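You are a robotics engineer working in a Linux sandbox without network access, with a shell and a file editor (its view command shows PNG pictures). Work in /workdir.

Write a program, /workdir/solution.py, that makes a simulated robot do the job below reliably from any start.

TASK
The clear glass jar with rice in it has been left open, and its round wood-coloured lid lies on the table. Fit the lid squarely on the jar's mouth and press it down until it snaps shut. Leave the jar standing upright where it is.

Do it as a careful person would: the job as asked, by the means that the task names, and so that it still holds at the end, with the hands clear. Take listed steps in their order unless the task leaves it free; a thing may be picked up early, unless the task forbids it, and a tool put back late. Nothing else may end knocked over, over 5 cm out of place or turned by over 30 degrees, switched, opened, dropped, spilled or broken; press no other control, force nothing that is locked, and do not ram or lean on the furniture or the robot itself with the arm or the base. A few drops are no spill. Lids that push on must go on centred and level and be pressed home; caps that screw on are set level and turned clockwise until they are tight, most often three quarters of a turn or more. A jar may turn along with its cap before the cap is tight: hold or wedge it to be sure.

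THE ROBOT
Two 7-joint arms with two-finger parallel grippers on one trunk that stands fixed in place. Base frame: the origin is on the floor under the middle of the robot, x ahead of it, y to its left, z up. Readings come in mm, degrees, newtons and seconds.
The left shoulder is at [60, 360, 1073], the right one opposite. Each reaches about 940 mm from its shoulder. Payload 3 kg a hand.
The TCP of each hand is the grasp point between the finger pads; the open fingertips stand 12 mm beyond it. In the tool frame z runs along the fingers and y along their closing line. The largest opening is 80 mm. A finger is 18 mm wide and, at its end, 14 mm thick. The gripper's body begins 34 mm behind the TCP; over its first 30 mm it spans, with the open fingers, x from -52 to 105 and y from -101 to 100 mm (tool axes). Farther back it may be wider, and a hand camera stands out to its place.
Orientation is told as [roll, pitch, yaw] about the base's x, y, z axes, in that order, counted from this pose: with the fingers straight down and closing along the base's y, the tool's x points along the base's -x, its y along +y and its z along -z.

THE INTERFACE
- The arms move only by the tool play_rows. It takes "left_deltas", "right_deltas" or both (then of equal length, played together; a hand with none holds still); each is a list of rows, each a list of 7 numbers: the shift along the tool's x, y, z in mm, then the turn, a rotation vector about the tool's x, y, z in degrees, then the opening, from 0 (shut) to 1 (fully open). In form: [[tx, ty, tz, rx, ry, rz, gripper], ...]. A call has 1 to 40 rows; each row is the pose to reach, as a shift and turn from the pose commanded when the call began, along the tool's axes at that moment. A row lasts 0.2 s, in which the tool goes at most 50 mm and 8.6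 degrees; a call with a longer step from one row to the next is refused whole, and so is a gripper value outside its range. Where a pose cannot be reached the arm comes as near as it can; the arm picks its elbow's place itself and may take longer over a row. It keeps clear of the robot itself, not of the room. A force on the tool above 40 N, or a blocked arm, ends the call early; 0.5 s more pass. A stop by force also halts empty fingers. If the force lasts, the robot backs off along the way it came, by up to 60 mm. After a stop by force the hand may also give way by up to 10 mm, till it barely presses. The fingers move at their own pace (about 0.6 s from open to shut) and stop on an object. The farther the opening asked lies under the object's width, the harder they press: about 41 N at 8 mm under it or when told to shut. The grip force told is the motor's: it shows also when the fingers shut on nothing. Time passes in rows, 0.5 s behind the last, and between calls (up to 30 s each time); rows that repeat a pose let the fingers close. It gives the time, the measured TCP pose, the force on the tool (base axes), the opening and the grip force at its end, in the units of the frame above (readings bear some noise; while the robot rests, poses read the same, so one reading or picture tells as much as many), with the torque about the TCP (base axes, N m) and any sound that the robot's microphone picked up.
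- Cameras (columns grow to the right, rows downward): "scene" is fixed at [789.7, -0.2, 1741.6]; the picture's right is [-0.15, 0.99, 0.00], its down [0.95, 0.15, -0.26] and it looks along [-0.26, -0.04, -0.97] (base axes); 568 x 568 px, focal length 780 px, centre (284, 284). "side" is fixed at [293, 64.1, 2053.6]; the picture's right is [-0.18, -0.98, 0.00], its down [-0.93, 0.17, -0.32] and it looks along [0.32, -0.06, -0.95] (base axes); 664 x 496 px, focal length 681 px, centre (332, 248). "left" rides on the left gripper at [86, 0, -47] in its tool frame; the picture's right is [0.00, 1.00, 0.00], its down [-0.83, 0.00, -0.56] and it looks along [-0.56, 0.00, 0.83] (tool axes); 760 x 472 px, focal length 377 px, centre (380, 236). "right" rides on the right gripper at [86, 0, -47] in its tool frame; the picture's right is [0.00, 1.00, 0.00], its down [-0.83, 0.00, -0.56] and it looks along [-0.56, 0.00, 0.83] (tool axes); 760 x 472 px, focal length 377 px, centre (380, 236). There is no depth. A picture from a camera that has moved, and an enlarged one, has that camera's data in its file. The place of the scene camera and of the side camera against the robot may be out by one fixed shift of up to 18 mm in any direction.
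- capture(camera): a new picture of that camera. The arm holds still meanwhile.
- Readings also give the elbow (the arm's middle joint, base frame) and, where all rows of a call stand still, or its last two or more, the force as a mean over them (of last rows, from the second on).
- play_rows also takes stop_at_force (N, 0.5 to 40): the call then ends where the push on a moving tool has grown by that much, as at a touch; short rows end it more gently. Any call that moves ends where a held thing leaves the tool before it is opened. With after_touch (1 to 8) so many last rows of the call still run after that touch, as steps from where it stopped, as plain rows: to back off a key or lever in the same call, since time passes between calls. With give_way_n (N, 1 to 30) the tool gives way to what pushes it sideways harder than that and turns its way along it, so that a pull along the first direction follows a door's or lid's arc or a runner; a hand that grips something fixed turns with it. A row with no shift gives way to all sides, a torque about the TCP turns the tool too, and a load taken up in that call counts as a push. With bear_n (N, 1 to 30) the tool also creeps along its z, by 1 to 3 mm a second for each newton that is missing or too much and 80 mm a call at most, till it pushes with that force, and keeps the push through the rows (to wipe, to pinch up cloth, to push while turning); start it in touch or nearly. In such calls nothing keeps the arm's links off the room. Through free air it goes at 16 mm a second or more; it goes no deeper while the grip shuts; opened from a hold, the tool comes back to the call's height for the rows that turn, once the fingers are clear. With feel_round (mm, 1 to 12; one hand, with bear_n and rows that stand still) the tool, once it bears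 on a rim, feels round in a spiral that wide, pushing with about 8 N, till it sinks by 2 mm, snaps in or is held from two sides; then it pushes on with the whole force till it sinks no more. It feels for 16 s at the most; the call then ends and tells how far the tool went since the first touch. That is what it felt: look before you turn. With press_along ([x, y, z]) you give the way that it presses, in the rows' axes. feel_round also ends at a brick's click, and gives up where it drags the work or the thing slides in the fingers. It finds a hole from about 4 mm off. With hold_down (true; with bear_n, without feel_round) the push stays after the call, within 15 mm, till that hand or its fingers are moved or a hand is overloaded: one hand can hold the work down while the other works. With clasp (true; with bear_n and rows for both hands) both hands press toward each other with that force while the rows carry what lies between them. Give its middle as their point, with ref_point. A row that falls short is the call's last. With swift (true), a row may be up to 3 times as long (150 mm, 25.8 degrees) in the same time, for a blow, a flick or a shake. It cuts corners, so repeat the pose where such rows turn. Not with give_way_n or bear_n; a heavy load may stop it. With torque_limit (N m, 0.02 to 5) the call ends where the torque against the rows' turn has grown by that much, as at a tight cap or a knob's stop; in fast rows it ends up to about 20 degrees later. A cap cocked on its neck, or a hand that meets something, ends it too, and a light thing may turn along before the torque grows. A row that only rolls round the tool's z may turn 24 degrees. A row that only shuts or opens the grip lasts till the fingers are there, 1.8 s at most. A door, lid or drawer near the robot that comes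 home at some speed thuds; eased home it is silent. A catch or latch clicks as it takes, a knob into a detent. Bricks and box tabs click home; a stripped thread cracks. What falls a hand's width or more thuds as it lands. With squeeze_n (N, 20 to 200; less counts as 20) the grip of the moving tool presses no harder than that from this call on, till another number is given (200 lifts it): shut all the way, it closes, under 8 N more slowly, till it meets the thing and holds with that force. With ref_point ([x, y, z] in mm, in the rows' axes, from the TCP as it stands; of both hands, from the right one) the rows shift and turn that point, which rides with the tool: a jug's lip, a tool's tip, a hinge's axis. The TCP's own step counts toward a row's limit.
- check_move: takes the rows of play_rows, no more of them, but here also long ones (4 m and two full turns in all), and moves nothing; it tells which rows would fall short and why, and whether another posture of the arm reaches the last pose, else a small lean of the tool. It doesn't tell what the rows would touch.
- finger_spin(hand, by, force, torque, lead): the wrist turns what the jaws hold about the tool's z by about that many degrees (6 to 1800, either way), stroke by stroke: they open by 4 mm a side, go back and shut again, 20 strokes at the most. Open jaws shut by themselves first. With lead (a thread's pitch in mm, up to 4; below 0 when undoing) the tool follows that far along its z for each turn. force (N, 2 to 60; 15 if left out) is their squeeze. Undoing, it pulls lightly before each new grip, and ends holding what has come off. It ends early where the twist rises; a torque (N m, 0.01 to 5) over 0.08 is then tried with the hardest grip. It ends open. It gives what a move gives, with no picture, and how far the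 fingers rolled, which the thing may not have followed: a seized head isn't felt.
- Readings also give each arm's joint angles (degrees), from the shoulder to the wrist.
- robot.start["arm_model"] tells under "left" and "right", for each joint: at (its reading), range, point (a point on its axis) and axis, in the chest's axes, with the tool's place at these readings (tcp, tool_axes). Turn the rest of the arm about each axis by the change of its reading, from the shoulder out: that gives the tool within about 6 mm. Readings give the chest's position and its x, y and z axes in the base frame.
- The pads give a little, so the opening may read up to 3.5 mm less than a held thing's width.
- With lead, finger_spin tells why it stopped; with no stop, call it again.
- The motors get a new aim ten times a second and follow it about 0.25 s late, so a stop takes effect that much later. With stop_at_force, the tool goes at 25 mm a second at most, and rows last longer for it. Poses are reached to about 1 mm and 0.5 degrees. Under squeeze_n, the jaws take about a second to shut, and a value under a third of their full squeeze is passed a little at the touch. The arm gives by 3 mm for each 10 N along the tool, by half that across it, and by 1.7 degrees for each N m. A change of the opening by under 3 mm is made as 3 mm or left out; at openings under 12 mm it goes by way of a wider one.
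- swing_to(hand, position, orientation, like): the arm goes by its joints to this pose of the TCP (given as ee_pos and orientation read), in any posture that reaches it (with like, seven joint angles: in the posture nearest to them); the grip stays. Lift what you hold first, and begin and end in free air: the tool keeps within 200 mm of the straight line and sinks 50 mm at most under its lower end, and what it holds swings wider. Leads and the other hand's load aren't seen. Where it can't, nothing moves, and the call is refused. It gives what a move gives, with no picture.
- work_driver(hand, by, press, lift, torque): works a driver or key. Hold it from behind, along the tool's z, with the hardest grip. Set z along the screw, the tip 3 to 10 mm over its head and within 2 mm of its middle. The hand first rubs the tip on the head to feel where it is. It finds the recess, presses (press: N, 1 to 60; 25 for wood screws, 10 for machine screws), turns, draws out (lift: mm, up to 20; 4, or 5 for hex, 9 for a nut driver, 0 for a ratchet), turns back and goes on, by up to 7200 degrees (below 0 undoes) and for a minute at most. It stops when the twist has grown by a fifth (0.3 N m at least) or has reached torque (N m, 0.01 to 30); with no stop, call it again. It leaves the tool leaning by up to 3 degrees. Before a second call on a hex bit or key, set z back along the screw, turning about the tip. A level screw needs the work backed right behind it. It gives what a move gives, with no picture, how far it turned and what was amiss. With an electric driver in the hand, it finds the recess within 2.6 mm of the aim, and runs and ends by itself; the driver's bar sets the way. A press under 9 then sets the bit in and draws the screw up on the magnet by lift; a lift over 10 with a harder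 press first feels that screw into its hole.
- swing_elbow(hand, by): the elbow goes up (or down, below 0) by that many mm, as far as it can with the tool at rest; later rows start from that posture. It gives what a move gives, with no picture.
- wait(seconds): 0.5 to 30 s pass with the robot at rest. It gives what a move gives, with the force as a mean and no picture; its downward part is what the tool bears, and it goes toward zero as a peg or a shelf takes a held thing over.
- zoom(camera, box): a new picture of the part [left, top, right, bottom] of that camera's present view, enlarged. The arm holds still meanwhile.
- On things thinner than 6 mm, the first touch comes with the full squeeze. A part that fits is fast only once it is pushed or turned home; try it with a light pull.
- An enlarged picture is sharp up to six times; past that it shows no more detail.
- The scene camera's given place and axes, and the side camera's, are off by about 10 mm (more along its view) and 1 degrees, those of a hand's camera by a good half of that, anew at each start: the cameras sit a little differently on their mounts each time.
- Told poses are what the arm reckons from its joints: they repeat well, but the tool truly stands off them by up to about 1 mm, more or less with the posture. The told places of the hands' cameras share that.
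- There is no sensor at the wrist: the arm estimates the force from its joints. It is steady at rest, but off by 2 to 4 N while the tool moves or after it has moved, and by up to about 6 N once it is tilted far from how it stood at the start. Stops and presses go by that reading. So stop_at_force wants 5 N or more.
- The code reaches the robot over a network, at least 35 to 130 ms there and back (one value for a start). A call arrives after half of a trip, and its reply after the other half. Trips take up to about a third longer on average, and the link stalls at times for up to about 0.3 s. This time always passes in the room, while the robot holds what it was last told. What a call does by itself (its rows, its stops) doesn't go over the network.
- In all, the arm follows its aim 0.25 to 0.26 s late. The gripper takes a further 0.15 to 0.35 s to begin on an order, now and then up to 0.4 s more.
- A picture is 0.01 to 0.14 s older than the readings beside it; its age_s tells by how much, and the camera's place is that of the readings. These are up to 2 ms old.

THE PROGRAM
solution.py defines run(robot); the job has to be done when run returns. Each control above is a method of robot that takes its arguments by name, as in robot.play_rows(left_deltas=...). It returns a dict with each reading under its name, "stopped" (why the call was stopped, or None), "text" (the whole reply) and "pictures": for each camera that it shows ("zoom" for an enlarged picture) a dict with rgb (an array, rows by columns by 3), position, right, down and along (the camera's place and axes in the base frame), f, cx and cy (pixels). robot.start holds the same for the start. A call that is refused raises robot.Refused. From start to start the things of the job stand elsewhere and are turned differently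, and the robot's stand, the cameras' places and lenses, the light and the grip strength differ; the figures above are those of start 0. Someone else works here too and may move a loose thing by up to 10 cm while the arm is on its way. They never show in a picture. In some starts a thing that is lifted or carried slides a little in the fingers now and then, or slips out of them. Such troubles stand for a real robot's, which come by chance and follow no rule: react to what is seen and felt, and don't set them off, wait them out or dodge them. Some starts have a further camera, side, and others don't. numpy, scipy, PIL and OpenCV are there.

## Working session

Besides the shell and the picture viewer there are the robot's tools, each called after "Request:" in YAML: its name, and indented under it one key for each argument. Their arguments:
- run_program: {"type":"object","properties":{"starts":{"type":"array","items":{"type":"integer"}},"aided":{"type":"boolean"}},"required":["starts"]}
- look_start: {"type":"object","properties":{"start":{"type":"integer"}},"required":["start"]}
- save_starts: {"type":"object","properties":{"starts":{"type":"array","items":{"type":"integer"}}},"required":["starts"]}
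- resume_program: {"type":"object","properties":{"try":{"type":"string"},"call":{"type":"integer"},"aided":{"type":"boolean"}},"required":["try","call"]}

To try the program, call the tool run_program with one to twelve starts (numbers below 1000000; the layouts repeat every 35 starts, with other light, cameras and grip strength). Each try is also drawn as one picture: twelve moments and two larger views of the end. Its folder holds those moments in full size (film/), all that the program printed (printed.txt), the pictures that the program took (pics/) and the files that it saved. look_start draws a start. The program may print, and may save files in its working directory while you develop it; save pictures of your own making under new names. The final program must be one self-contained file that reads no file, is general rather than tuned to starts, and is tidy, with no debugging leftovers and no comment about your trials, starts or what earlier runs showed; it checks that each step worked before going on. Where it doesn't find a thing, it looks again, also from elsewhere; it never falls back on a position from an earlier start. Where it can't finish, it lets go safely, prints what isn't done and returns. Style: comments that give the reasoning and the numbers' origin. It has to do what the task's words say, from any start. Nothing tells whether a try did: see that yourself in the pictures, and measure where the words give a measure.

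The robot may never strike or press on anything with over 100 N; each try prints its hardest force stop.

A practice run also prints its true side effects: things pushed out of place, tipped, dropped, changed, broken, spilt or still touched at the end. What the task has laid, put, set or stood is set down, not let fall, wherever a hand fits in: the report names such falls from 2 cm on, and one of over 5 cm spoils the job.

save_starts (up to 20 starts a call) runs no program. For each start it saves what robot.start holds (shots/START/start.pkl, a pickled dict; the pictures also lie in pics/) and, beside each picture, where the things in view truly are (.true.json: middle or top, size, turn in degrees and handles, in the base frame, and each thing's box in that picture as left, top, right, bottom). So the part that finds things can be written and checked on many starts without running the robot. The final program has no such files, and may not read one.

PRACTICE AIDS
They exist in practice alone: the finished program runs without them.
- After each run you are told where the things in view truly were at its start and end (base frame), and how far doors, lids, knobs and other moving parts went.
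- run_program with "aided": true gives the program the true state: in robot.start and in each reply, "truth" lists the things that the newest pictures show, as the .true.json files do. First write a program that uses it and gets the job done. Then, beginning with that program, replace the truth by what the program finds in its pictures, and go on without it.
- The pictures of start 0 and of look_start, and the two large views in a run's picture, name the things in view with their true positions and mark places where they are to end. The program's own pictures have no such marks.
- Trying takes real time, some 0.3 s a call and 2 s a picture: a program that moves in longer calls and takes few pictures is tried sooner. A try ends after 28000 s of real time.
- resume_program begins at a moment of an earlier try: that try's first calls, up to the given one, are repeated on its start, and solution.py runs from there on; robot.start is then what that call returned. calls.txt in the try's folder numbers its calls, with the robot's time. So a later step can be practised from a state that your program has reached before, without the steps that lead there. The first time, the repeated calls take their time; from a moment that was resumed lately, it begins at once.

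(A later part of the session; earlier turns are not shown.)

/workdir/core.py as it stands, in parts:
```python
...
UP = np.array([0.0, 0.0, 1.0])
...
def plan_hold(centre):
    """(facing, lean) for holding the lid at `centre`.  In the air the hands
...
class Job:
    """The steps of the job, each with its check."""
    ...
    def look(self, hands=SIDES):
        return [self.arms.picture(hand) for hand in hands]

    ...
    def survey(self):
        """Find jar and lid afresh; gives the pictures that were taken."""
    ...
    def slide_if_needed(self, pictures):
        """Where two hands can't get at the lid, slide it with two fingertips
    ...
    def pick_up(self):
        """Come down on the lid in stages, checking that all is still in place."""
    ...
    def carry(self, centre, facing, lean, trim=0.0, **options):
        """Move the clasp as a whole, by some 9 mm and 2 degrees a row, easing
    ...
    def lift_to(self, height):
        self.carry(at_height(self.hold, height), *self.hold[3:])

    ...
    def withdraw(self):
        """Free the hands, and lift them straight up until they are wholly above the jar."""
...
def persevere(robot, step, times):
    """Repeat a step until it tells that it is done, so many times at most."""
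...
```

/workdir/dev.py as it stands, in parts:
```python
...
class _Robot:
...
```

Request:
run_program:
  starts: [186,154]
  aided: true

```text
start 186: the program ran to its end; ended at 57 s after 54 calls; force stops 0; side effects: jar/cap is still touched; picture: runs/033_start186/film.png
truly, at the start (base frame, mm): glass storage jar middle [651.0, 180.0, 882.0], turned 123.0 degrees; lid middle [700.0, -70.0, 813.0], turned -90.0 degrees
truly, at the end (base frame, mm): glass storage jar middle [651.0, 180.0, 882.0], turned 123.0 degrees; lid middle [701.0, -67.0, 813.0], turned -97.0 degrees; small foam sheet middle [1059.0, -304.0, 802.0], turned -90.0 degrees; large foam sheet middle [1049.0, 197.0, 807.0], turned -90.0 degrees
base l g79.4/14.2 in-7.8 fw-0.6 tz-0.09 r g77.4/5.0 in-8.9 fw1.2 tz-0.62 None
shear 1 l g79.2/14.4 in-8.9 fw-2.0 tz-0.09 r g77.4/4.8 in-8.6 fw1.6 tz-0.69 None
shear 2 l g79.0/13.1 in-10.4 fw-4.7 tz-0.27 r g77.6/4.7 in-7.8 fw5.7 tz-0.65 None
shear 3 l g79.0/13.6 in-10.4 fw-5.2 tz-0.33 r g77.6/5.2 in-8.6 fw7.0 tz-0.55 None
shear 4 l g78.8/12.7 in-10.8 fw-6.9 tz-0.48 r g77.6/5.0 in-8.8 fw9.3 tz-0.49 None
shear 5 l g78.8/13.1 in-12.4 fw-8.8 tz-0.45 r g77.8/5.8 in-9.1 fw10.1 tz-0.63 None
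shear 6 l g78.7/11.6 in-13.1 fw-10.7 tz-0.67 r g78.1/6.8 in-8.4 fw10.7 tz-0.71 None
shear 0 l g77.4/8.1 in-10.2 fw-1.6 tz-0.23 r g77.2/4.0 in-8.6 fw2.3 tz-0.4 None
shear -2 l g77.4/7.8 in-7.7 fw3.3 tz-0.03 r g77.2/4.2 in-8.6 fw-2.4 tz-0.15 None
shear -4 l g77.4/8.3 in-7.5 fw6.1 tz0.02 r g77.4/4.5 in-8.7 fw-7.0 tz-0.06 None
shear -6 l g77.2/7.5 in-6.5 fw9.9 tz0.12 r g77.6/5.3 in-10.6 fw-8.7 tz0.26 None
shear 0 l g77.0/7.0 in-9.7 fw-0.4 tz-0.19 r g77.6/4.7 in-8.7 fw2.1 tz-0.4 None
yaw 1 l g77.0/7.0 in-9.5 fw-2.3 tz-0.23 r g77.9/6.6 in-8.2 fw3.7 tz-0.32 None
yaw 2 l g76.9/6.8 in-9.6 fw-2.4 tz-0.17 r g78.1/6.9 in-7.2 fw3.2 tz-0.24 None
yaw 3 l g76.9/5.6 in-9.6 fw-3.7 tz-0.33 r g78.1/7.3 in-7.1 fw5.5 tz-0.31 None
yaw 0 l g76.9/5.9 in-9.6 fw-2.1 tz0.1 r g77.4/4.6 in-7.8 fw3.5 tz-0.53 None
yaw -1 l g76.9/6.1 in-9.3 fw-0.9 tz0.14 r g77.4/4.3 in-7.5 fw1.1 tz-0.52 None
yaw -2 l g76.9/6.1 in-10.5 fw-1.5 tz0.14 r g77.4/4.6 in-8.2 fw1.3 tz-0.56 None
yaw -3 l g76.9/6.0 in-10.0 fw-0.6 tz0.14 r g77.6/4.7 in-7.9 fw0.7 tz-0.54 None
yaw 0 l g76.9/6.4 in-9.8 fw-2.3 tz-0.11 r g78.1/7.2 in-7.3 fw2.3 tz-0.21 None
part -2 l g77.8/9.1 in-11.6 fw-2.4 tz0.04 r g78.1/7.2 in-9.5 fw1.5 tz-0.45 None
part -4 l g77.8/9.0 in-14.8 fw-2.3 tz0.0 r g78.7/10.4 in-13.6 fw3.9 tz-0.35 None
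part -6 l g77.8/9.2 in-18.5 fw-3.7 tz-0.09 r g78.5/10.8 in-16.3 fw3.7 tz-0.25 None
part 0 l g77.8/9.1 in-8.1 fw-2.2 tz0.05 r g78.5/9.9 in-6.6 fw0.9 tz-0.25 None
part 1 l g77.9/9.4 in-6.3 fw-1.8 tz-0.07 r g78.1/9.3 in-5.0 fw0.1 tz-0.3 None
part 2 l g77.6/8.2 in-4.0 fw-0.9 tz0.03 r g77.8/8.0 in-3.0 fw-0.5 tz-0.2 None
part 3 l g77.4/7.4 in-2.8 fw-0.3 tz-0.01 r g77.6/7.1 in-2.5 fw-1.6 tz-0.17 None
part 4 l g74.5/3.4 in1.2 fw1.0 tz-0.01 r g75.4/0.0 in1.5 fw-1.0 tz-0.17 stopped in row 1 (left hand): the held thing left the tool; 
back l g76.3/0.3 in-0.6 fw2.0 tz-0.09 r g75.4/1.0 in-4.7 fw0.0 tz-0.07 None

start 154: the program ran to its end; ended at 59 s after 57 calls; force stops 0; side effects: jar/cap is still touched; picture: runs/033_start154/film.png
truly, at the start (base frame, mm): glass storage jar middle [705.0, 161.0, 882.0], turned -84.0 degrees; lid middle [700.0, -170.0, 813.0], turned -90.0 degrees
truly, at the end (base frame, mm): glass storage jar middle [705.0, 161.0, 882.0], turned -84.0 degrees; lid middle [703.0, -171.0, 824.0], turned -90.0 degrees; small foam sheet middle [1059.0, -404.0, 802.0], turned -90.0 degrees; large foam sheet middle [1049.0, 97.0, 807.0], turned -90.0 degrees
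fw-3.6 tz-0.09 r g77.6/4.7 in-7.3 fw4.1 tz-0.35 None
shear 2 l g77.6/5.3 in-13.8 fw-6.3 tz-0.15 r g77.6/5.1 in-8.1 fw6.7 tz-0.38 None
shear 3 l g77.8/5.9 in-14.7 fw-8.2 tz-0.33 r g77.8/5.2 in-8.4 fw9.2 tz-0.42 None
shear 4 l g77.8/6.2 in-14.2 fw-9.4 tz-0.31 r g77.8/5.7 in-7.6 fw9.9 tz-0.41 None
shear 5 l g77.9/6.2 in-14.9 fw-10.8 tz-0.45 r g77.8/6.3 in-7.9 fw11.5 tz-0.64 None
shear 6 l g77.9/7.1 in-15.4 fw-13.9 tz-0.58 r g78.1/7.3 in-8.2 fw13.7 tz-0.68 None
shear 0 l g77.9/6.5 in-11.0 fw-4.1 tz-0.1 r g77.6/5.2 in-8.3 fw3.7 tz-0.34 None
shear -2 l g77.9/6.0 in-10.7 fw0.8 tz0.07 r g77.6/4.7 in-9.7 fw-1.3 tz-0.08 None
shear -4 l g77.9/6.7 in-9.2 fw2.8 tz0.26 r g77.6/5.6 in-9.3 fw-4.3 tz-0.04 None
shear -6 l g77.9/6.7 in-8.6 fw7.0 tz0.34 r g77.8/5.4 in-9.2 fw-7.7 tz0.43 None
shear 0 l g77.8/5.8 in-11.9 fw-3.9 tz-0.03 r g77.6/5.3 in-7.3 fw2.3 tz-0.22 None
yaw 1 l g77.8/6.1 in-11.3 fw-4.5 tz-0.17 r g77.9/5.9 in-7.3 fw3.1 tz-0.14 None
yaw 2 l g77.9/6.0 in-12.6 fw-4.2 tz-0.22 r g78.1/7.1 in-7.7 fw2.9 tz-0.07 None
yaw 3 l g77.8/5.4 in-12.5 fw-5.7 tz-0.27 r g78.1/7.2 in-7.4 fw4.3 tz-0.22 None
yaw 0 l g77.8/5.7 in-11.8 fw-3.5 tz0.2 r g77.2/4.2 in-8.0 fw1.8 tz-0.37 None
yaw -1 l g77.8/6.1 in-11.3 fw-2.0 tz0.27 r g77.4/4.4 in-8.2 fw0.7 tz-0.33 None
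yaw -2 l g77.8/6.0 in-10.4 fw-1.9 tz0.33 r g77.6/4.8 in-7.8 fw-0.3 tz-0.25 None
yaw -3 l g77.8/5.7 in-10.9 fw-1.5 tz0.31 r g77.6/5.3 in-7.7 fw0.3 tz-0.47 None
yaw 0 l g77.8/5.8 in-12.5 fw-3.6 tz-0.14 r g77.9/7.0 in-7.7 fw2.5 tz-0.16 None
part -2 l g77.9/6.3 in-14.8 fw-3.6 tz-0.15 r g78.1/7.2 in-10.1 fw2.4 tz-0.06 None
part -4 l g78.1/6.5 in-19.4 fw-4.7 tz-0.08 r g78.5/8.5 in-14.0 fw4.1 tz-0.35 None
part -6 l g78.1/7.0 in-22.6 fw-5.8 tz-0.04 r g78.7/8.9 in-16.9 fw4.0 tz-0.47 None
part 0 l g78.3/7.8 in-10.7 fw-4.9 tz0.07 r g78.5/8.8 in-7.1 fw3.5 tz-0.23 None
part 1 l g78.5/7.8 in-8.8 fw-3.0 tz0.11 r g78.1/7.1 in-5.2 fw1.6 tz-0.26 None
part 2 l g78.3/7.1 in-7.1 fw-2.8 tz0.05 r g78.1/6.5 in-4.1 fw1.5 tz-0.11 None
part 3 l g78.3/8.0 in-7.1 fw-3.4 tz0.01 r g77.9/6.1 in-3.3 fw2.4 tz-0.15 None
part 4 l g77.2/4.6 in-5.5 fw-2.5 tz-0.03 r g77.2/4.5 in-1.9 fw2.1 tz-0.18 None
part 5 l g77.0/3.5 in-4.3 fw-1.8 tz0.01 r g77.0/2.9 in-1.6 fw1.4 tz-0.16 None
part 6 l g76.9/2.8 in-4.1 fw-1.8 tz-0.07 r g76.7/2.1 in-1.3 fw2.1 tz-0.12 None
part 7 l g76.1/0.3 in-2.5 fw-1.1 tz-0.01 r g76.1/0.4 in0.1 fw0.8 tz-0.07 stopped in row 1 (right hand): the held thing left the tool;
back l g77.2/3.4 in-12.8 fw-2.8 tz0.09 r g77.2/4.1 in-9.7 fw2.3 tz-0.21 None
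```

```bash
cd /workdir && cat > x3.py <<'E'

def run(robot):
    job = Job(_Robot(robot)); a = job.arms; n = [0]
    def step():
        job.withdraw()
        if job.slide_if_needed(job.survey()): return False
        job.pick_up()
        h = job.hold
        while n[0] < 6:
            n[0] += 1
            job.lift_to(h[2] + 215)
            c = h[:3] + [0, 150, 215]
            job.carry(c, *plan_hold(c))
            job.carry(h[:3] + 215 * UP, *h[3:])
            job.lift_to(h[2] + 20)
            job.look(['left'])
        return True
    persevere(robot, step, 6)
    print('cycles', n)
    job.withdraw()
E
cat core.py dev.py x3.py > solution.py
```

```text
(no output)
```

Request:
run_program:
  starts: [183,139,137,156,165,177,151,154,158,159,167,169]
  aided: true

```text
start 183: the program ran to its end; ended at 185 s after 72 calls; force stops 0; side effects: none; picture: runs/034_start183/film.png
truly, at the start (base frame, mm): glass storage jar middle [705.0, 51.0, 882.0], turned -120.0 degrees; lid middle [800.0, -120.0, 813.0], turned -90.0 degrees
truly, at the end (base frame, mm): glass storage jar middle [705.0, 51.0, 882.0], turned -120.0 degrees; lid middle [743.0, -197.0, 813.0], turned -96.0 degrees
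truly, parts that move: left soft finger root turns from 0 (shut) to 40 (open) degrees: -0.2 at the start, -0.2 to -0.2 on the way, -0.2 at the end; left soft finger tip turns from 0 (shut) to 40 (open) degrees: -0 at the start, -0 to -0 on the way, -0 at the end; left soft finger upper link turns from 0 (shut) to 40 (open) degrees: -0.1 at the start, -0.1 to -0.1 on the way, -0.1 at the end; left soft finger lower link turns from 0 (shut) to 40 (open) degrees: -0.1 at the start, -0.1 to -0.1 on the way, -0.1 at the end
cycles [6]

start 139: the program ran to its end; ended at 218 s after 104 calls; force stops 0; side effects: none; picture: runs/034_start139/film.png
truly, at the start (base frame, mm): glass storage jar middle [738.0, 37.0, 882.0], turned -134.0 degrees
truly, at the end (base frame, mm): glass storage jar middle [738.0, 37.0, 882.0], turned -134.0 degrees; lid middle [633.0, -55.0, 813.0], turned 60.0 degrees
Setback: the lid is not felt between the fingertips.
Setback: the lid does not show where it was.
Setback: the lid does not show where it was.
Setback: the lid does not show where it was.
cycles [4]

start 137: the program ran to its end; ended at 207 s after 99 calls; force stops 0; side effects: none; picture: runs/034_start137/film.png
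truly, at the start (base frame, mm): glass storage jar middle [806.0, 30.0, 882.0], turned 10.0 degrees; lid middle [750.0, -170.0, 813.0], turned -90.0 degrees
truly, at the end (base frame, mm): glass storage jar middle [806.0, 30.0, 882.0], turned 10.0 degrees; lid middle [684.0, -84.0, 813.0], turned -124.0 degrees
Setback: the lid is not felt between the fingertips.
cycles [6]

start 156: the program ran to its end; ended at 177 s after 72 calls; force stops 0; side effects: none; picture: runs/034_start156/film.png
truly, at the start (base frame, mm): glass storage jar middle [801.0, 33.0, 882.0], turned -32.0 degrees; lid middle [750.0, -170.0, 813.0], turned -90.0 degrees
truly, at the end (base frame, mm): glass storage jar middle [801.0, 33.0, 882.0], turned -32.0 degrees; lid middle [744.0, -188.0, 813.0], turned -86.0 degrees
cycles [6]

start 165: the program ran to its end; ended at 221 s after 100 calls; force stops 0; side effects: none; picture: runs/034_start165/film.png
truly, at the start (base frame, mm): glass storage jar middle [648.0, 72.0, 882.0], turned -173.0 degrees; lid middle [700.0, -170.0, 813.0], turned -90.0 degrees
truly, at the end (base frame, mm): glass storage jar middle [648.0, 72.0, 882.0], turned -173.0 degrees; lid middle [696.0, -177.0, 813.0], turned -110.0 degrees
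Setback: the lid is not felt between the fingertips.
cycles [6]

start 177: the program ran to its end; ended at 206 s after 100 calls; force stops 0; side effects: none; picture: runs/034_start177/film.png
truly, at the start (base frame, mm): glass storage jar middle [731.0, 198.0, 882.0], turned 104.0 degrees; lid middle [800.0, -120.0, 813.0], turned -90.0 degrees
truly, at the end (base frame, mm): glass storage jar middle [731.0, 198.0, 882.0], turned 104.0 degrees; lid middle [760.0, -60.0, 813.0], turned -114.0 degrees
Setback: the lid is not felt between the fingertips.
cycles [6]

start 151: the program ran to its end; ended at 156 s after 61 calls; force stops 0; side effects: none; picture: runs/034_start151/film.png
truly, at the start (base frame, mm): glass storage jar middle [651.0, 180.0, 882.0], turned 123.0 degrees; lid middle [700.0, -70.0, 813.0], turned -90.0 degrees
truly, at the end (base frame, mm): glass storage jar middle [651.0, 180.0, 882.0], turned 123.0 degrees; lid middle [701.0, -69.0, 813.0], turned -86.0 degrees
cycles [6]

start 154: the program ran to its end; ended at 155 s after 61 calls; force stops 0; side effects: none; picture: runs/034_start154/film.png
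truly, at the start (base frame, mm): glass storage jar middle [705.0, 161.0, 882.0], turned -84.0 degrees; lid middle [700.0, -170.0, 813.0], turned -90.0 degrees
truly, at the end (base frame, mm): glass storage jar middle [705.0, 161.0, 882.0], turned -84.0 degrees; lid middle [702.0, -171.0, 813.0], turned -91.0 degrees
cycles [6]

start 158: the program ran to its end; ended at 160 s after 60 calls; force stops 0; side effects: none; picture: runs/034_start158/film.png
truly, at the start (base frame, mm): glass storage jar middle [654.0, 173.0, 882.0], turned 20.0 degrees; lid middle [700.0, -120.0, 813.0], turned -90.0 degrees
truly, at the end (base frame, mm): glass storage jar middle [654.0, 173.0, 882.0], turned 20.0 degrees; lid middle [702.0, -122.0, 813.0], turned -92.0 degrees
cycles [6]

start 159: the program ran to its end; ended at 201 s after 98 calls; force stops 0; side effects: none; picture: runs/034_start159/film.png
truly, at the start (base frame, mm): glass storage jar middle [797.0, 100.0, 882.0], turned 59.0 degrees; lid middle [750.0, -120.0, 813.0], turned -90.0 degrees
truly, at the end (base frame, mm): glass storage jar middle [797.0, 100.0, 882.0], turned 59.0 degrees; lid middle [746.0, -136.0, 813.0], turned -92.0 degrees
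Setback: the lid is not felt between the fingertips.
cycles [6]

start 167: the program ran to its end; ended at 186 s after 87 calls; force stops 0; side effects: none; picture: runs/034_start167/film.png
truly, at the start (base frame, mm): glass storage jar middle [689.0, 164.0, 882.0], turned 135.0 degrees; lid middle [700.0, -70.0, 813.0], turned -90.0 degrees
truly, at the end (base frame, mm): glass storage jar middle [689.0, 164.0, 882.0], turned 135.0 degrees; lid middle [739.0, -97.0, 813.0], turned -58.0 degrees; small foam sheet middle [1059.0, -304.0, 802.0], turned -90.0 degrees
truly, parts that move: left soft finger lower link turns from 0 (shut) to 40 (open) degrees: -0.1 at the start, -0.1 to -0.1 on the way, -0.1 at the end; left soft finger tip turns from 0 (shut) to 40 (open) degrees: -0 at the start, -0 to -0 on the way, -0 at the end; left soft finger upper link turns from 0 (shut) to 40 (open) degrees: -0.1 at the start, -0.1 to -0.1 on the way, -0.1 at the end
Setback: the lid is not felt between the fingertips.
cycles [6]

start 169: the program ran to its end; ended at 258 s after 115 calls; force stops 2, the hardest at 40 N; side effects: none; picture: runs/034_start169/film.png
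truly, at the start (base frame, mm): glass storage jar middle [728.0, 149.0, 882.0], turned -162.0 degrees; lid middle [700.0, -120.0, 813.0], turned -90.0 degrees
truly, at the end (base frame, mm): 
Setback: the lid is not felt between the fingertips.
Setback: the hand was stopped while it slid the lid.
Setback: the hand was stopped while it slid the lid.
Setback: the lid does not show where it was.
Setback: the lid does not show where it was.
cycles [6]
```

```bash
cd /workdir && for s in 139 137 165 177 159 167 169; do echo == $s; grep -B2 -A1 "carry l.*left the tool" runs/034_start$s/log.txt | sed 's/the held thing.*//' | cut -c1-230; done
```

```text
== 139
      LOOK  gla[738,37,882]t0 lid[666,-149,835]t1 felt [ 666.  -148.9  820.3    0.1   -0.5] table 800.2
122.8 lift_to/carry l [ 628.8 -125.1 1037.4] e[-2.8  2.  -2.1] F[-17.4  13.8  -2.9] g75.8/6.9 r [ 689.6 -186.5 1036.9] e[ 5.4 -6.8  1.3] F[15.3 -9.7  0.9] g77.2/8.1 
128.2 carry l [ 657.8   41.7 1038.6] e[0. 0. 0.] F[-1.   1.9 -0.1] g74.0/0.1 r [ 659.   -47.7 1038.3] e[0. 0. 0.] F[ 3.1  2.2 -1.3] g75.8/0.1 {'heard': 'thud', 'stopped in row 23 (right hand)': '
129.4 carry/catch/grip l [ 658.    34.9 1037.8] e[ 0.1  0.7 -0.6] F[-1.9  3.2 -0.5] g77.0/0.1 r [ 659.9  -41.4 1038.7] e[ 0.1 -1.3  0.3] F[ 3.6  1.8 -0.1] g75.8/0.1 
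== 137
      LOOK  gla[806,30,882]t0 lid[746,-189,828]t1 felt [ 747.  -189.   820.3   -1.5   -1. ] table 801.1
156.9 lift_to/carry l [ 718.1 -157.8 1038. ] e[-1.3  2.9 -1.8] F[-11.9   7.2  -1.3] g78.7/8.8 r [ 763.  -229.  1037.5] e[ 3.  -5.9  0.3] F[11.  -8.4  0.8] g77.8/5.6 
160.2 carry l [ 735.9  -20.1 1038.8] e[0. 0. 0.] F[-0.6  1.8 -0.6] g75.8/0.1 r [ 740.8  -97.1 1038.5] e[0. 0. 0.] F[ 0.5 -0.4  0. ] g76.0/0.1 {'heard': 'thud', 'stopped in row 14 (left hand)': '
161.1 carry/catch/grip l [ 736.1  -21.8 1038.5] e[ 0.6 -0.3 -0.1] F[0.7 1.5 0.7] g75.8/0.0 r [ 741.2  -95.6 1038.4] e[-0.2  0.1 -0.2] F[-0.9 -0.2 -0.3] g76.0/0.0 
== 165
 35.0 lift_to/carry l [ 666.2 -143.5 1037.8] e[-3.   1.9 -1.7] F[-11.6   9.5  -2.1] g77.0/7.7 r [ 722.6 -208.6 1037.7] e[ 3.6 -7.9  0.9] F[13.5 -8.1 -1.3] g76.8/7.4 
 40.2 carry l [ 694.6   23.5 1038.6] e[2.1 5.  0.4] F[ 0.4  7.9 -1.4] g77.2/8.9 r [ 693.5  -62.6 1037.3] e[ 1.  -6.7 -0.9] F[  2.1 -11.5  -1.7] g76.7/6.7 
 43.4 carry l [ 677.7  -62.3 1037.5] e[0. 0. 0.] F[ 0.   2.3 -0.7] g75.7/2.0 r [ 710.2 -144.1 1038.9] e[0. 0. 0.] F[ 1.8 -1.5 -2. ] g76.2/2.3 {'stopped in row 12 (right hand)': '
 44.7 carry/catch/grip l [ 680.9  -68.9 1038.9] e[ 0.3 -0.4  0.7] F[0.2 0.7 0.2] g76.0/0.1 r [ 708.1 -136.5 1038.1] e[-0.3  0.9 -0.1] F[ 1.1 -0.4 -1.5] g75.5/0.0 {'heard': 'thud'}
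== 177
      FIT pick_up/see_held_lid lid right #10 ok n=2 q=0.93 chi=0.5 [ 803.8 -121.7  801.5   -0.6   -0.5] err [-0.3 -0.5  1. ]
 34.0 lift_to/carry l [ 780.6  -84.2 1039.3] e[-0.3  3.7 -0.2] F[-9.5 11.2 -1.1] g77.1/4.5 r [ 810.3 -165.6 1038.4] e[ 2.7 -8.2  1.4] F[  6.9 -12.    0.1] g77.9/10.7 
 38.9 carry l [ 798.4   74.  1036.6] e[0. 0. 0.] F[ 1.7  3.8 -1.4] g76.6/2.2 r [ 793.7  -20.8 1037. ] e[0. 0. 0.] F[-2.6 -6.2  0.8] g68.5/5.5 {'stopped in row 18 (right hand)': '
 40.2 carry/catch/grip l [ 797.3   61.6 1037. ] e[-1.  -2.9  0.2] F[0.4 0.3 0.3] g76.0/0.0 r [ 793.7   -8.6 1036.6] e[-1.1  2.8 -0.2] F[-1.6  0.3  2.3] g76.0/0.0 {'heard': 'thud'}
== 159
      LOOK pick_up gla[797,100,882]t0 lid[753,-121,813]t1 felt [ 752.8 -121.   800.7   -0.7   -0.3] table 800.3
      FIT pick_up/see_held_lid lid right #10 ok n=2 q=0.87 chi=1.0 [ 752.8 -120.9  801.    -0.8   -1. ] err [-0.4  0.2  0.4]
 32.5 lift_to/carry l [724.3 -86.3 859.5] e[0. 0. 0.] F[-0.7  2.5  0.7] g75.3/3.1 r [ 768.1 -163.4  862.8] e[0. 0. 0.] F[-0.7 -0.7 -1.5] g76.2/0.5 {'stopped in row 8 (right hand)': '
 33.8 lift_to/carry/catch/grip l [728.6 -92.6 862.1] e[ 0.5 -0.2  1. ] F[0.5 2.1 0.5] g75.9/0.0 r [ 764.6 -157.1  861.2] e[-0.3 -0.1  0.1] F[-0.4  0.  -1.1] g75.9/0.1 
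== 167
135.6 lift_to/carry l [668.  -42.9 842.5] e[-3.2  2.6 -1.4] F[-8.   9.1  0.6] g77.5/5.7 r [ 725.3 -106.3  843.3] e[ 4.3 -5.5  1.1] F[ 7.2 -8.7 -3.1] g77.5/6.0 
      LOOK  gla[689,164,882]t0 lid[703,-69,826]t1 felt [702.7 -69.5 820.4  -0.5  -0.7] table 800.6
139.7 lift_to/carry l [671.1 -46.8 995.8] e[0. 0. 0.] F[ 0.3 -0.6 -0.5] g75.9/0.0 r [ 720.9 -100.7  993.5] e[0. 0. 0.] F[-0.1  0.1 -2.5] g75.9/0.1 {'heard': 'thud', 'stopped in row 16 (left hand)': '
140.5 lift_to/carry/catch/grip l [671.2 -46.5 994.8] e[ 0.1 -0.4  0.2] F[-0.5 -1.   0.1] g75.9/0.0 r [ 720.5 -101.6  994.7] e[-0.3 -0.1  0.1] F[ 0.5 -0.3 -2. ] g75.9/0.0 
== 169
      LOOK  gla[728,149,882]t0 lid[704,-120,828]t3 felt [ 704.2 -120.   820.6   -1.2   -1. ] table 800.2
132.9 lift_to/carry l [ 672.8  -90.1 1037. ] e[-2.4  2.6 -1.6] F[-8.8  7.1 -1.7] g77.0/6.2 r [ 722.5 -158.8 1037.7] e[ 3.6 -5.9  0.9] F[ 8.1 -3.6 -2.3] g78.2/7.0 
137.3 carry l [ 693.8   66.  1037.6] e[0. 0. 0.] F[-0.5 -0.8  0.3] g75.2/0.1 r [ 696.3   -9.8 1038.3] e[0. 0. 0.] F[ 0.   1.1 -1.6] g75.9/0.0 {'heard': 'thud', 'stopped in row 20 (left hand)': '
138.1 carry/catch/grip l [ 694.7   65.4 1037.6] e[ 0.   0.1 -0.3] F[-0.2  1.5 -0.2] g75.2/0.0 r [ 695.4   -9.1 1038.3] e[-0.   0.   0.4] F[ 0.7  1.8 -2.7] g75.9/0.0 
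```

```bash
cd /workdir && sed -n '/catch/,$p' runs/034_start169/log.txt | sed 's/; the commanded.*//' | cut -c1-210 | grep -v "RICE\|go_to_look" | head -70
```

```text
138.1 carry/catch/grip l [ 694.7   65.4 1037.6] e[ 0.   0.1 -0.3] F[-0.2  1.5 -0.2] g75.2/0.0 r [ 695.4   -9.1 1038.3] e[-0.   0.   0.4] F[ 0.7  1.8 -2.7] g75.9/0.0 
138.8 carry/catch/grip l [ 694.8   65.5 1038.8] e[0.1 0.2 0.5] F[0.4 2.5 0.3] g75.2/0.0 r [ 695.4   -9.1 1037.3] e[-0.   0.  -0.3] F[ 0.2  1.7 -1.9] g75.9/0.1 
139.6 withdraw/let_go l [ 694.8   65.5 1038.7] e[ 0.   0.  -0.1] F[0.4 2.5 0.3] g75.2/0.2 r [ 695.4   -9.1 1037.4] e[0.  0.  0.1] F[ 0.2  1.7 -1.9] g75.9/0.0 
140.9 withdraw/let_go l [ 692.4   79.4 1038.2] e[ 0.2  0.1 -0.6] F[ 0.7  0.4 -0.2] g75.2/0.0 r [ 693.7  -22.7 1037.5] e[0.6 0.2 0.2] F[-0.7  2.3 -1.6] g75.9/0.0 
142.0 withdraw l [ 692.1   79.3 1079.9] e[-0.1  0.  -0.3] F[-2.3  1.8 -0.5] g75.2/0.0 r [ 693.5  -22.4 1080.4] e[0.4 0.5 0.2] F[-0.5  1.  -3.4] g75.9/0.0 
      LOOK survey gla[728,149,882]t0 lid[563,-53,813]t180 felt None table 800.2
      FIT survey/find_lid lid right #17 ok n=2 q=0.61 chi=1.6 [570.9 -58.  798.   -0.1  -0.2] err [ 7.9 -5.  -2.5]
148.0 slide_if_needed r [ 580.2  -59.1 1025.9] e[ 0.3 -1.1  0.9] F[ 0.1  0.8 -2.5] g75.9/0.1 
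      LOOK slide_if_needed gla[728,149,882]t0 lid[563,-53,813]t180 felt None table 800.2
      FIT slide_if_needed/check_lid lid right #19 ok n=1 q=0.84 chi=1.8 [571.4 -56.7 794.4   0.1  -0.2] err [ 8.4 -3.7 -6.1]
150.4 slide_if_needed r [ 580.4  -56.1 1021.8] e[-0.   0.6  0.4] F[ 0.3  0.6 -1. ] g40.0/0.0 
157.9 slide_if_needed r [580.5 -56.5 846.3] e[ 0.1  0.2 -0.1] F[0.9 1.1 0.2] g40.0/0.0 
160.3 slide_if_needed r [580.7 -56.2 837.5] e[0. 0. 0.] F[0.8 0.6 0.5] g40.0/0.8 {'stopped in row 9 (right hand)': 'the force on the tool changed by as much as was asked
161.3 slide_if_needed r [580.9 -56.1 837.5] e[0.2 0.1 3. ] F[-1.3 -0.4  6.1] g40.0/0.3 
162.7 slide_if_needed r [593.5 -59.2 837.5] e[0. 0. 0.] F[ 0.7 -0.4  0.4] g40.0/0.4 {'stops so far': '1, the hardest at 40 N', 'stopped in row 5 (right hand)': 'the force on the tool passed its limit at 40 N (t
165.5 withdraw r [ 593.5  -59.2 1079.9] e[ 0.   0.  -0.3] F[ 1.1  0.1 -2.8] g40.0/0.0 {'stops so far': '1, the hardest at 40 N'}
      LOOK survey gla[728,149,882]t0 lid[569,-54,813]t180 felt None table 800.2
      FIT survey/find_lid lid right #20 ok n=2 q=0.67 chi=1.6 [577.1 -59.2 797.4  -0.1  -0.3] err [ 8.  -5.2 -3.1]
169.4 slide_if_needed r [ 586.3  -58.2 1024.2] e[ 0.2  1.  -0.2] F[ 0.8  1.  -2.1] g75.9/0.0 {'stops so far': '1, the hardest at 40 N'}
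      LOOK slide_if_needed gla[728,149,882]t0 lid[569,-54,813]t180 felt None table 800.2
      FIT slide_if_needed/check_lid lid right #22 ok n=1 q=0.93 chi=1.8 [577.8 -58.1 793.5   0.   -0.2] err [ 8.7 -4.2 -7. ]
171.2 slide_if_needed r [ 587.   -57.3 1020.1] e[ 0.2  0.8 -0.4] F[ 0.5 -0.4 -0.7] g40.0/0.1 {'stops so far': '1, the hardest at 40 N'}
178.8 slide_if_needed r [586.6 -57.6 845.1] e[-0.2  0.5 -0.4] F[ 0.7  0.7 -0.1] g40.0/0.0 {'stops so far': '1, the hardest at 40 N'}
180.9 slide_if_needed r [586.9 -57.5 837.4] e[0. 0. 0.] F[2.5 1.6 0. ] g40.0/0.0 {'stops so far': '1, the hardest at 40 N', 'stopped in row 8 (right hand)': 'the force on the tool changed by as much as was aske
181.9 slide_if_needed r [587.  -57.3 837.3] e[0.1 0.2 2.9] F[0.1 0.  6.5] g40.0/0.1 {'stops so far': '1, the hardest at 40 N'}
184.3 slide_if_needed r [626.5 -56.9 837.5] e[-0.4  0.6  4.1] F[-3.8  0.3  8.6] g40.0/0.1 {'stops so far': '1, the hardest at 40 N'}
187.1 withdraw r [ 626.8  -56.9 1080. ] e[-0.1  0.6 -0.2] F[ 0.9  0.7 -3. ] g40.0/0.0 {'stops so far': '1, the hardest at 40 N'}
      LOOK survey gla[728,149,882]t0 lid[569,-54,813]t180 felt None table 800.2
      FIT survey/find_lid lid right #23 ok n=2 q=0.72 chi=1.4 [609.8 -58.8 799.9  -0.   -0.2] err [40.7 -4.8 -0.6]
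191.9 slide_if_needed r [ 618.4  -59.1 1028.2] e[-0.4 -0.3  1.3] F[-0.2  0.7 -1.9] g75.9/0.0 {'stops so far': '1, the hardest at 40 N'}
      LOOK slide_if_needed gla[728,149,882]t0 lid[569,-54,813]t180 felt None table 800.2
      FIT slide_if_needed/check_lid lid right #25 ok n=1 q=0.84 chi=2.0 [611.  -58.3 795.6   0.1  -0.1] err [41.9 -4.4 -4.9]
194.2 slide_if_needed r [ 620.   -57.8 1022.7] e[0.  0.5 0.1] F[-0.2  1.  -2. ] g40.0/0.1 {'stops so far': '1, the hardest at 40 N'}
201.8 slide_if_needed r [620.  -58.4 847.5] e[ 0.  -0.1 -0.1] F[ 2.7  0.3 -0.9] g40.0/0.0 {'stops so far': '1, the hardest at 40 N'}
204.0 slide_if_needed r [620.2 -58.3 837.4] e[0. 0. 0.] F[ 1.1  0.6 -0.5] g40.0/0.1 {'stops so far': '1, the hardest at 40 N', 'stopped in row 8 (right hand)': 'the force on the tool changed by as much as was a
205.0 slide_if_needed r [620.3 -58.2 837.3] e[0.1 0.1 2.9] F[-1.  -0.6  5.3] g39.8/0.1 {'stops so far': '1, the hardest at 40 N'}
206.8 slide_if_needed r [639.7 -61.3 837.5] e[0. 0. 0.] F[-0.9 -0.7  0. ] g40.0/0.1 {'stops so far': '2, the hardest at 40 N', 'stopped in row 7 (right hand)': 'the force on the tool passed its limit at 40 N (t
209.5 withdraw r [ 639.4  -61.1 1080. ] e[-0.3  0.2 -0.2] F[ 1.7  0.4 -2.3] g40.0/0.0 {'stops so far': '2, the hardest at 40 N'}
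      LOOK survey gla[728,149,882]t0 lid[569,-54,813]t180 felt None table 800.2
      FIT survey/find_lid lid right #26 ok n=2 q=0.73 chi=1.6 [626.6 -61.7 798.5  -0.   -0.2] err [57.6 -7.7 -2. ]
217.1 pick_up l [ 540.8   13.  1010.5] e[ 0.1  0.1 -0.4] F[ 0.1  1.2 -1.5] g75.2/0.0 r [ 683.2 -160.1 1009.8] e[ 1.4  1.1 -1.1] F[-0.8  1.7 -2.4] g75.9/0.1 {'stops so far': '2, the hardest at 40 N'}
      LOOK pick_up gla[728,149,882]t0 lid[569,-54,813]t180 felt None table 800.2
      FIT pick_up/check_lid lid right #28 ok n=2 q=0.62 chi=2.7 [618.3 -57.4 800.7  -0.1  -0.3] err [49.2 -3.3  0.2]
219.5 pick_up l [ 574.8  -18.9 1012.4] e[ 0.1  0.5 -0.7] F[-0.6  1.3 -1.2] g75.2/0.0 r [ 647.  -107.8 1013.2] e[0.7 0.1 0.1] F[ 0.8  2.4 -3. ] g75.9/0.1 {'stops so far': '2, the hardest at 40 N'}
223.7 pick_up l [574.  -19.2 922.6] e[-0.7  0.2 -0.5] F[-0.1  0.8  1.1] g75.2/0.2 r [ 647.3 -108.   922.8] e[ 1.  -0.1 -0.3] F[ 0.   0.1 -1.1] g75.9/0.1 {'stops so far': '2, the hardest at 40 N'}
      LOOK pick_up gla[728,149,882]t0 lid[569,-54,813]t180 felt None table 800.2
      FIT pick_up/check_lid lid right #30 NO n=2 q=0.39 chi=2.9 [618.  -56.7 800.9  -0.3  -0.4] err [48.9 -2.6  0.4]
      FIT pick_up/check_lid lid right #30 NO n=2 q=0.39 chi=2.9 [618.  -56.7 800.9  -0.2  -0.4] err [48.9 -2.6  0.4]
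      FIT pick_up/check_lid lid right #30 NO n=2 q=0.41 chi=2.9 [618.  -56.6 800.9  -0.2  -0.4] err [48.9 -2.6  0.4]
      FIT pick_up/check_lid lid right #30 NO n=2 q=0.41 chi=2.9 [618.  -56.7 800.9  -0.3  -0.4] err [48.9 -2.6  0.4]
      FIT pick_up/check_lid lid right #30 NO n=2 q=0.40 chi=2.9 [618.1 -56.7 800.9  -0.2  -0.5] err [49.  -2.6  0.4]
      FIT pick_up/check_lid lid right #30 NO n=2 q=0.38 chi=2.6 [619.  -56.5 800.7   0.1  -0.1] err [50.  -2.6  0.2]
      FIT pick_up/check_lid lid right #30 NO n=2 q=0.35 chi=2.5 [619.2 -56.6 800.9  -0.3  -0.4] err [50.1 -2.5  0.4]
      FIT pick_up/check_lid lid right #30 NO n=2 q=0.41 chi=2.6 [619.  -56.5 800.8  -0.   -0.2] err [50.  -2.5  0.3]
      FIT pick_up/check_lid lid right #30 NO n=2 q=0.39 chi=2.6 [619.  -56.4 800.8  -0.   -0.2] err [50.  -2.4  0.3]
      FIT pick_up/check_lid lid right #30 NO n=2 q=0.38 chi=2.4 [619.2 -56.6 800.8  -0.1  -0.2] err [50.2 -2.6  0.3]
229.9 withdraw l [ 575.1  -19.4 1079.1] e[ 0.4  0.  -1.1] F[-0.6  2.3 -0.8] g75.2/0.0 r [ 647.2 -108.3 1080.5] e[ 0.9 -0.4  0.3] F[ 1.   2.2 -1.8] g75.9/0.1 {'stops so far': '2, the hardest at 40 N'}
      LOOK survey gla[728,149,882]t0 lid[569,-54,813]t180 felt None table 800.2
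      FIT survey/find_lid lid right #32 ok n=2 q=0.72 chi=1.5 [625.7 -61.7 799.2   0.   -0.2] err [56.7 -7.7 -1.3]
238.4 pick_up l [ 543.7   17.5 1011.4] e[-0.1  0.1 -0.2] F[-0.3 -0.5 -0.3] g75.2/0.0 r [ 676.1 -164.2 1011.6] e[ 0.5 -0.3  0. ] F[-0.1  2.  -2.9] g75.9/0.0 {'stops so far': '2, the hardest at 40 N'}
      LOOK pick_up gla[728,149,882]t0 lid[569,-54,813]t180 felt None table 800.2
      FIT pick_up/check_lid lid right #34 NO n=2 q=0.60 chi=2.6 [618.3 -56.9 801.    0.   -0.2] err [49.3 -2.9  0.5]
      FIT pick_up/check_lid lid right #34 NO n=2 q=0.60 chi=2.5 [618.3 -56.9 801.    0.   -0.2] err [49.2 -2.9  0.5]
      FIT pick_up/check_lid lid right #34 NO n=2 q=0.60 chi=2.6 [618.3 -56.9 801.    0.   -0.2] err [49.2 -2.9  0.5]
      FIT pick_up/check_lid lid right #34 NO n=2 q=0.60 chi=2.6 [618.3 -56.9 800.9   0.   -0.2] err [49.2 -2.9  0.4]
      FIT pick_up/check_lid lid right #34 NO n=2 q=0.60 chi=2.5 [618.3 -56.9 801.    0.   -0.2] err [49.3 -2.9  0.5]
      FIT pick_up/check_lid lid right #34 ok n=2 q=0.61 chi=3.1 [620.3 -56.3 800.2  -0.   -0.2] err [51.3 -2.3 -0.3]
241.6 pick_up l [ 577.7  -16.2 1012.3] e[-1.  -0.1 -0.3] F[-1.1  0.8 -0.1] g75.2/0.1 r [ 646.1 -108.  1012.5] e[ 0.4  0.2 -0.1] F[-0.5  0.5 -2. ] g75.9/0.0 {'stops so far': '2, the hardest at 40 N'}
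245.8 pick_up l [578.3 -15.6 922.4] e[-0.4  0.5 -0.2] F[-0.4  1.5  0.8] g75.2/0.0 r [ 646.3 -107.6  922.2] e[ 0.6  0.6 -0.4] F[-0.2  2.6 -0.5] g75.9/0.0 {'stops so far': '2, the hardest at 40 N'}
      LOOK pick_up gla[728,149,882]t0 lid[569,-54,813]t180 felt None table 800.2
```

```bash
cd /workdir && (cat core.py dev.py x3.py; echo "SPREAD_TIGHT = 18.0") > solution.py; for s in 183 156 151 154 158 137 167 169; do echo $s $(grep "LOOK  " runs/034_start$s/log.txt | sed 's/.*lid\[[-0-9]*,[-0-9]*,//; s/ felt.*//'); done
```

```text
183 831]t2 830]t5 829]t5 828]t3 828]t3 828]t3
156 829]t1 830]t1 830]t0 829]t1 828]t1 827]t2
151 833]t1 833]t1 833]t1 833]t1 833]t1 833]t1
154 832]t1 831]t1 830]t1 830]t1 829]t1 827]t1
158 833]t0 832]t1 833]t1 833]t1 832]t2 833]t2
137 832]t0 830]t1 828]t1 828]t1 828]t1
167 831]t2 828]t1 827]t1 827]t2 826]t1
169 831]t2 831]t3 831]t3 828]t3 828]t3
```

Request:
run_program:
  starts: [181,139,137,111,165,177,6,154,183,159,167,169]
  aided: true

```text
start 181: the program ran to its end; ended at 157 s after 61 calls; force stops 0; side effects: none; picture: runs/035_start181/film.png
truly, at the start (base frame, mm): glass storage jar middle [689.0, 140.0, 882.0], turned 19.0 degrees; lid middle [700.0, -120.0, 813.0], turned -90.0 degrees
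truly, at the end (base frame, mm): glass storage jar middle [689.0, 140.0, 882.0], turned 19.0 degrees; lid middle [702.0, -119.0, 813.0], turned -93.0 degrees
cycles [6]

start 139: the program ran to its end; ended at 191 s after 71 calls; force stops 0; side effects: none; picture: runs/035_start139/film.png
truly, at the start (base frame, mm): glass storage jar middle [738.0, 37.0, 882.0], turned -134.0 degrees
truly, at the end (base frame, mm): glass storage jar middle [738.0, 37.0, 882.0], turned -134.0 degrees; lid middle [695.0, -177.0, 813.0], turned -88.0 degrees
truly, parts that move: left soft finger tip turns from 0 (shut) to 40 (open) degrees: -0 at the start, -0 to -0 on the way, -0 at the end; left soft finger upper link turns from 0 (shut) to 40 (open) degrees: -0.1 at the start, -0.1 to -0.1 on the way, -0.1 at the end; left soft finger lower link turns from 0 (shut) to 40 (open) degrees: -0.1 at the start, -0.1 to -0.1 on the way, -0.1 at the end; left soft finger root turns from 0 (shut) to 40 (open) degrees: -0.2 at the start, -0.2 to -0.2 on the way, -0.2 at the end
cycles [6]

start 137: the program ran to its end; ended at 187 s after 72 calls; force stops 0; side effects: none; picture: runs/035_start137/film.png
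truly, at the start (base frame, mm): glass storage jar middle [806.0, 30.0, 882.0], turned 10.0 degrees; lid middle [750.0, -170.0, 813.0], turned -90.0 degrees
truly, at the end (base frame, mm): glass storage jar middle [806.0, 30.0, 882.0], turned 10.0 degrees; lid middle [749.0, -187.0, 813.0], turned -92.0 degrees
cycles [6]

start 111: the program ran to its end; ended at 152 s after 60 calls; force stops 0; side effects: none; picture: runs/035_start111/film.png
truly, at the start (base frame, mm): glass storage jar middle [689.0, 140.0, 882.0], turned 19.0 degrees; lid middle [700.0, -120.0, 813.0], turned -90.0 degrees
truly, at the end (base frame, mm): glass storage jar middle [689.0, 140.0, 882.0], turned 19.0 degrees; lid middle [708.0, -122.0, 813.0], turned -86.0 degrees
cycles [6]

start 165: the program ran to its end; ended at 165 s after 60 calls; force stops 0; side effects: none; picture: runs/035_start165/film.png
truly, at the start (base frame, mm): glass storage jar middle [648.0, 72.0, 882.0], turned -173.0 degrees; lid middle [700.0, -170.0, 813.0], turned -90.0 degrees
truly, at the end (base frame, mm): glass storage jar middle [648.0, 72.0, 882.0], turned -173.0 degrees; lid middle [704.0, -173.0, 813.0], turned -82.0 degrees
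cycles [6]

start 177: the program ran to its end; ended at 177 s after 71 calls; force stops 0; side effects: none; picture: runs/035_start177/film.png
truly, at the start (base frame, mm): glass storage jar middle [731.0, 198.0, 882.0], turned 104.0 degrees; lid middle [800.0, -120.0, 813.0], turned -90.0 degrees
truly, at the end (base frame, mm): glass storage jar middle [731.0, 198.0, 882.0], turned 104.0 degrees; lid middle [803.0, -104.0, 813.0], turned -85.0 degrees
cycles [6]

start 6: the program ran to its end; ended at 157 s after 61 calls; force stops 0; side effects: none; picture: runs/035_start6/film.png
truly, at the start (base frame, mm): glass storage jar middle [689.0, 140.0, 882.0], turned 19.0 degrees; lid middle [700.0, -120.0, 813.0], turned -90.0 degrees
truly, at the end (base frame, mm): glass storage jar middle [689.0, 140.0, 882.0], turned 19.0 degrees; lid middle [706.0, -122.0, 813.0], turned -86.0 degrees
cycles [6]

start 154: the program ran to its end; ended at 155 s after 61 calls; force stops 0; side effects: none; picture: runs/035_start154/film.png
truly, at the start (base frame, mm): glass storage jar middle [705.0, 161.0, 882.0], turned -84.0 degrees; lid middle [700.0, -170.0, 813.0], turned -90.0 degrees
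truly, at the end (base frame, mm): glass storage jar middle [705.0, 161.0, 882.0], turned -84.0 degrees; lid middle [705.0, -172.0, 813.0], turned -84.0 degrees
cycles [6]

start 183: the program ran to its end; ended at 190 s after 72 calls; force stops 0; side effects: none; picture: runs/035_start183/film.png
truly, at the start (base frame, mm): glass storage jar middle [705.0, 51.0, 882.0], turned -120.0 degrees; lid middle [800.0, -120.0, 813.0], turned -90.0 degrees
truly, at the end (base frame, mm): glass storage jar middle [705.0, 51.0, 882.0], turned -120.0 degrees; lid middle [724.0, -192.0, 813.0], turned -84.0 degrees
truly, parts that move: left soft finger tip turns from 0 (shut) to 40 (open) degrees: -0 at the start, -0 to -0 on the way, -0 at the end; left soft finger upper link turns from 0 (shut) to 40 (open) degrees: -0.1 at the start, -0.1 to -0.1 on the way, -0.1 at the end
cycles [6]

start 159: the program ran to its end; ended at 201 s after 97 calls; force stops 0; side effects: none; picture: runs/035_start159/film.png
truly, at the start (base frame, mm): glass storage jar middle [797.0, 100.0, 882.0], turned 59.0 degrees; lid middle [750.0, -120.0, 813.0], turned -90.0 degrees
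truly, at the end (base frame, mm): glass storage jar middle [797.0, 100.0, 882.0], turned 59.0 degrees; lid middle [753.0, -125.0, 813.0], turned -131.0 degrees
Setback: the lid is not felt between the fingertips.
cycles [6]

start 167: the program ran to its end; ended at 164 s after 61 calls; force stops 0; side effects: none; picture: runs/035_start167/film.png
truly, at the start (base frame, mm): glass storage jar middle [689.0, 164.0, 882.0], turned 135.0 degrees; lid middle [700.0, -70.0, 813.0], turned -90.0 degrees
truly, at the end (base frame, mm): glass storage jar middle [689.0, 164.0, 882.0], turned 135.0 degrees; lid middle [705.0, -70.0, 813.0], turned -86.0 degrees
cycles [6]

start 169: the program ran to its end; ended at 161 s after 61 calls; force stops 0; side effects: none; picture: runs/035_start169/film.png
truly, at the start (base frame, mm): glass storage jar middle [728.0, 149.0, 882.0], turned -162.0 degrees; lid middle [700.0, -120.0, 813.0], turned -90.0 degrees
truly, at the end (base frame, mm): glass storage jar middle [728.0, 149.0, 882.0], turned -162.0 degrees; lid middle [707.0, -120.0, 813.0], turned -91.0 degrees
cycles [6]
```

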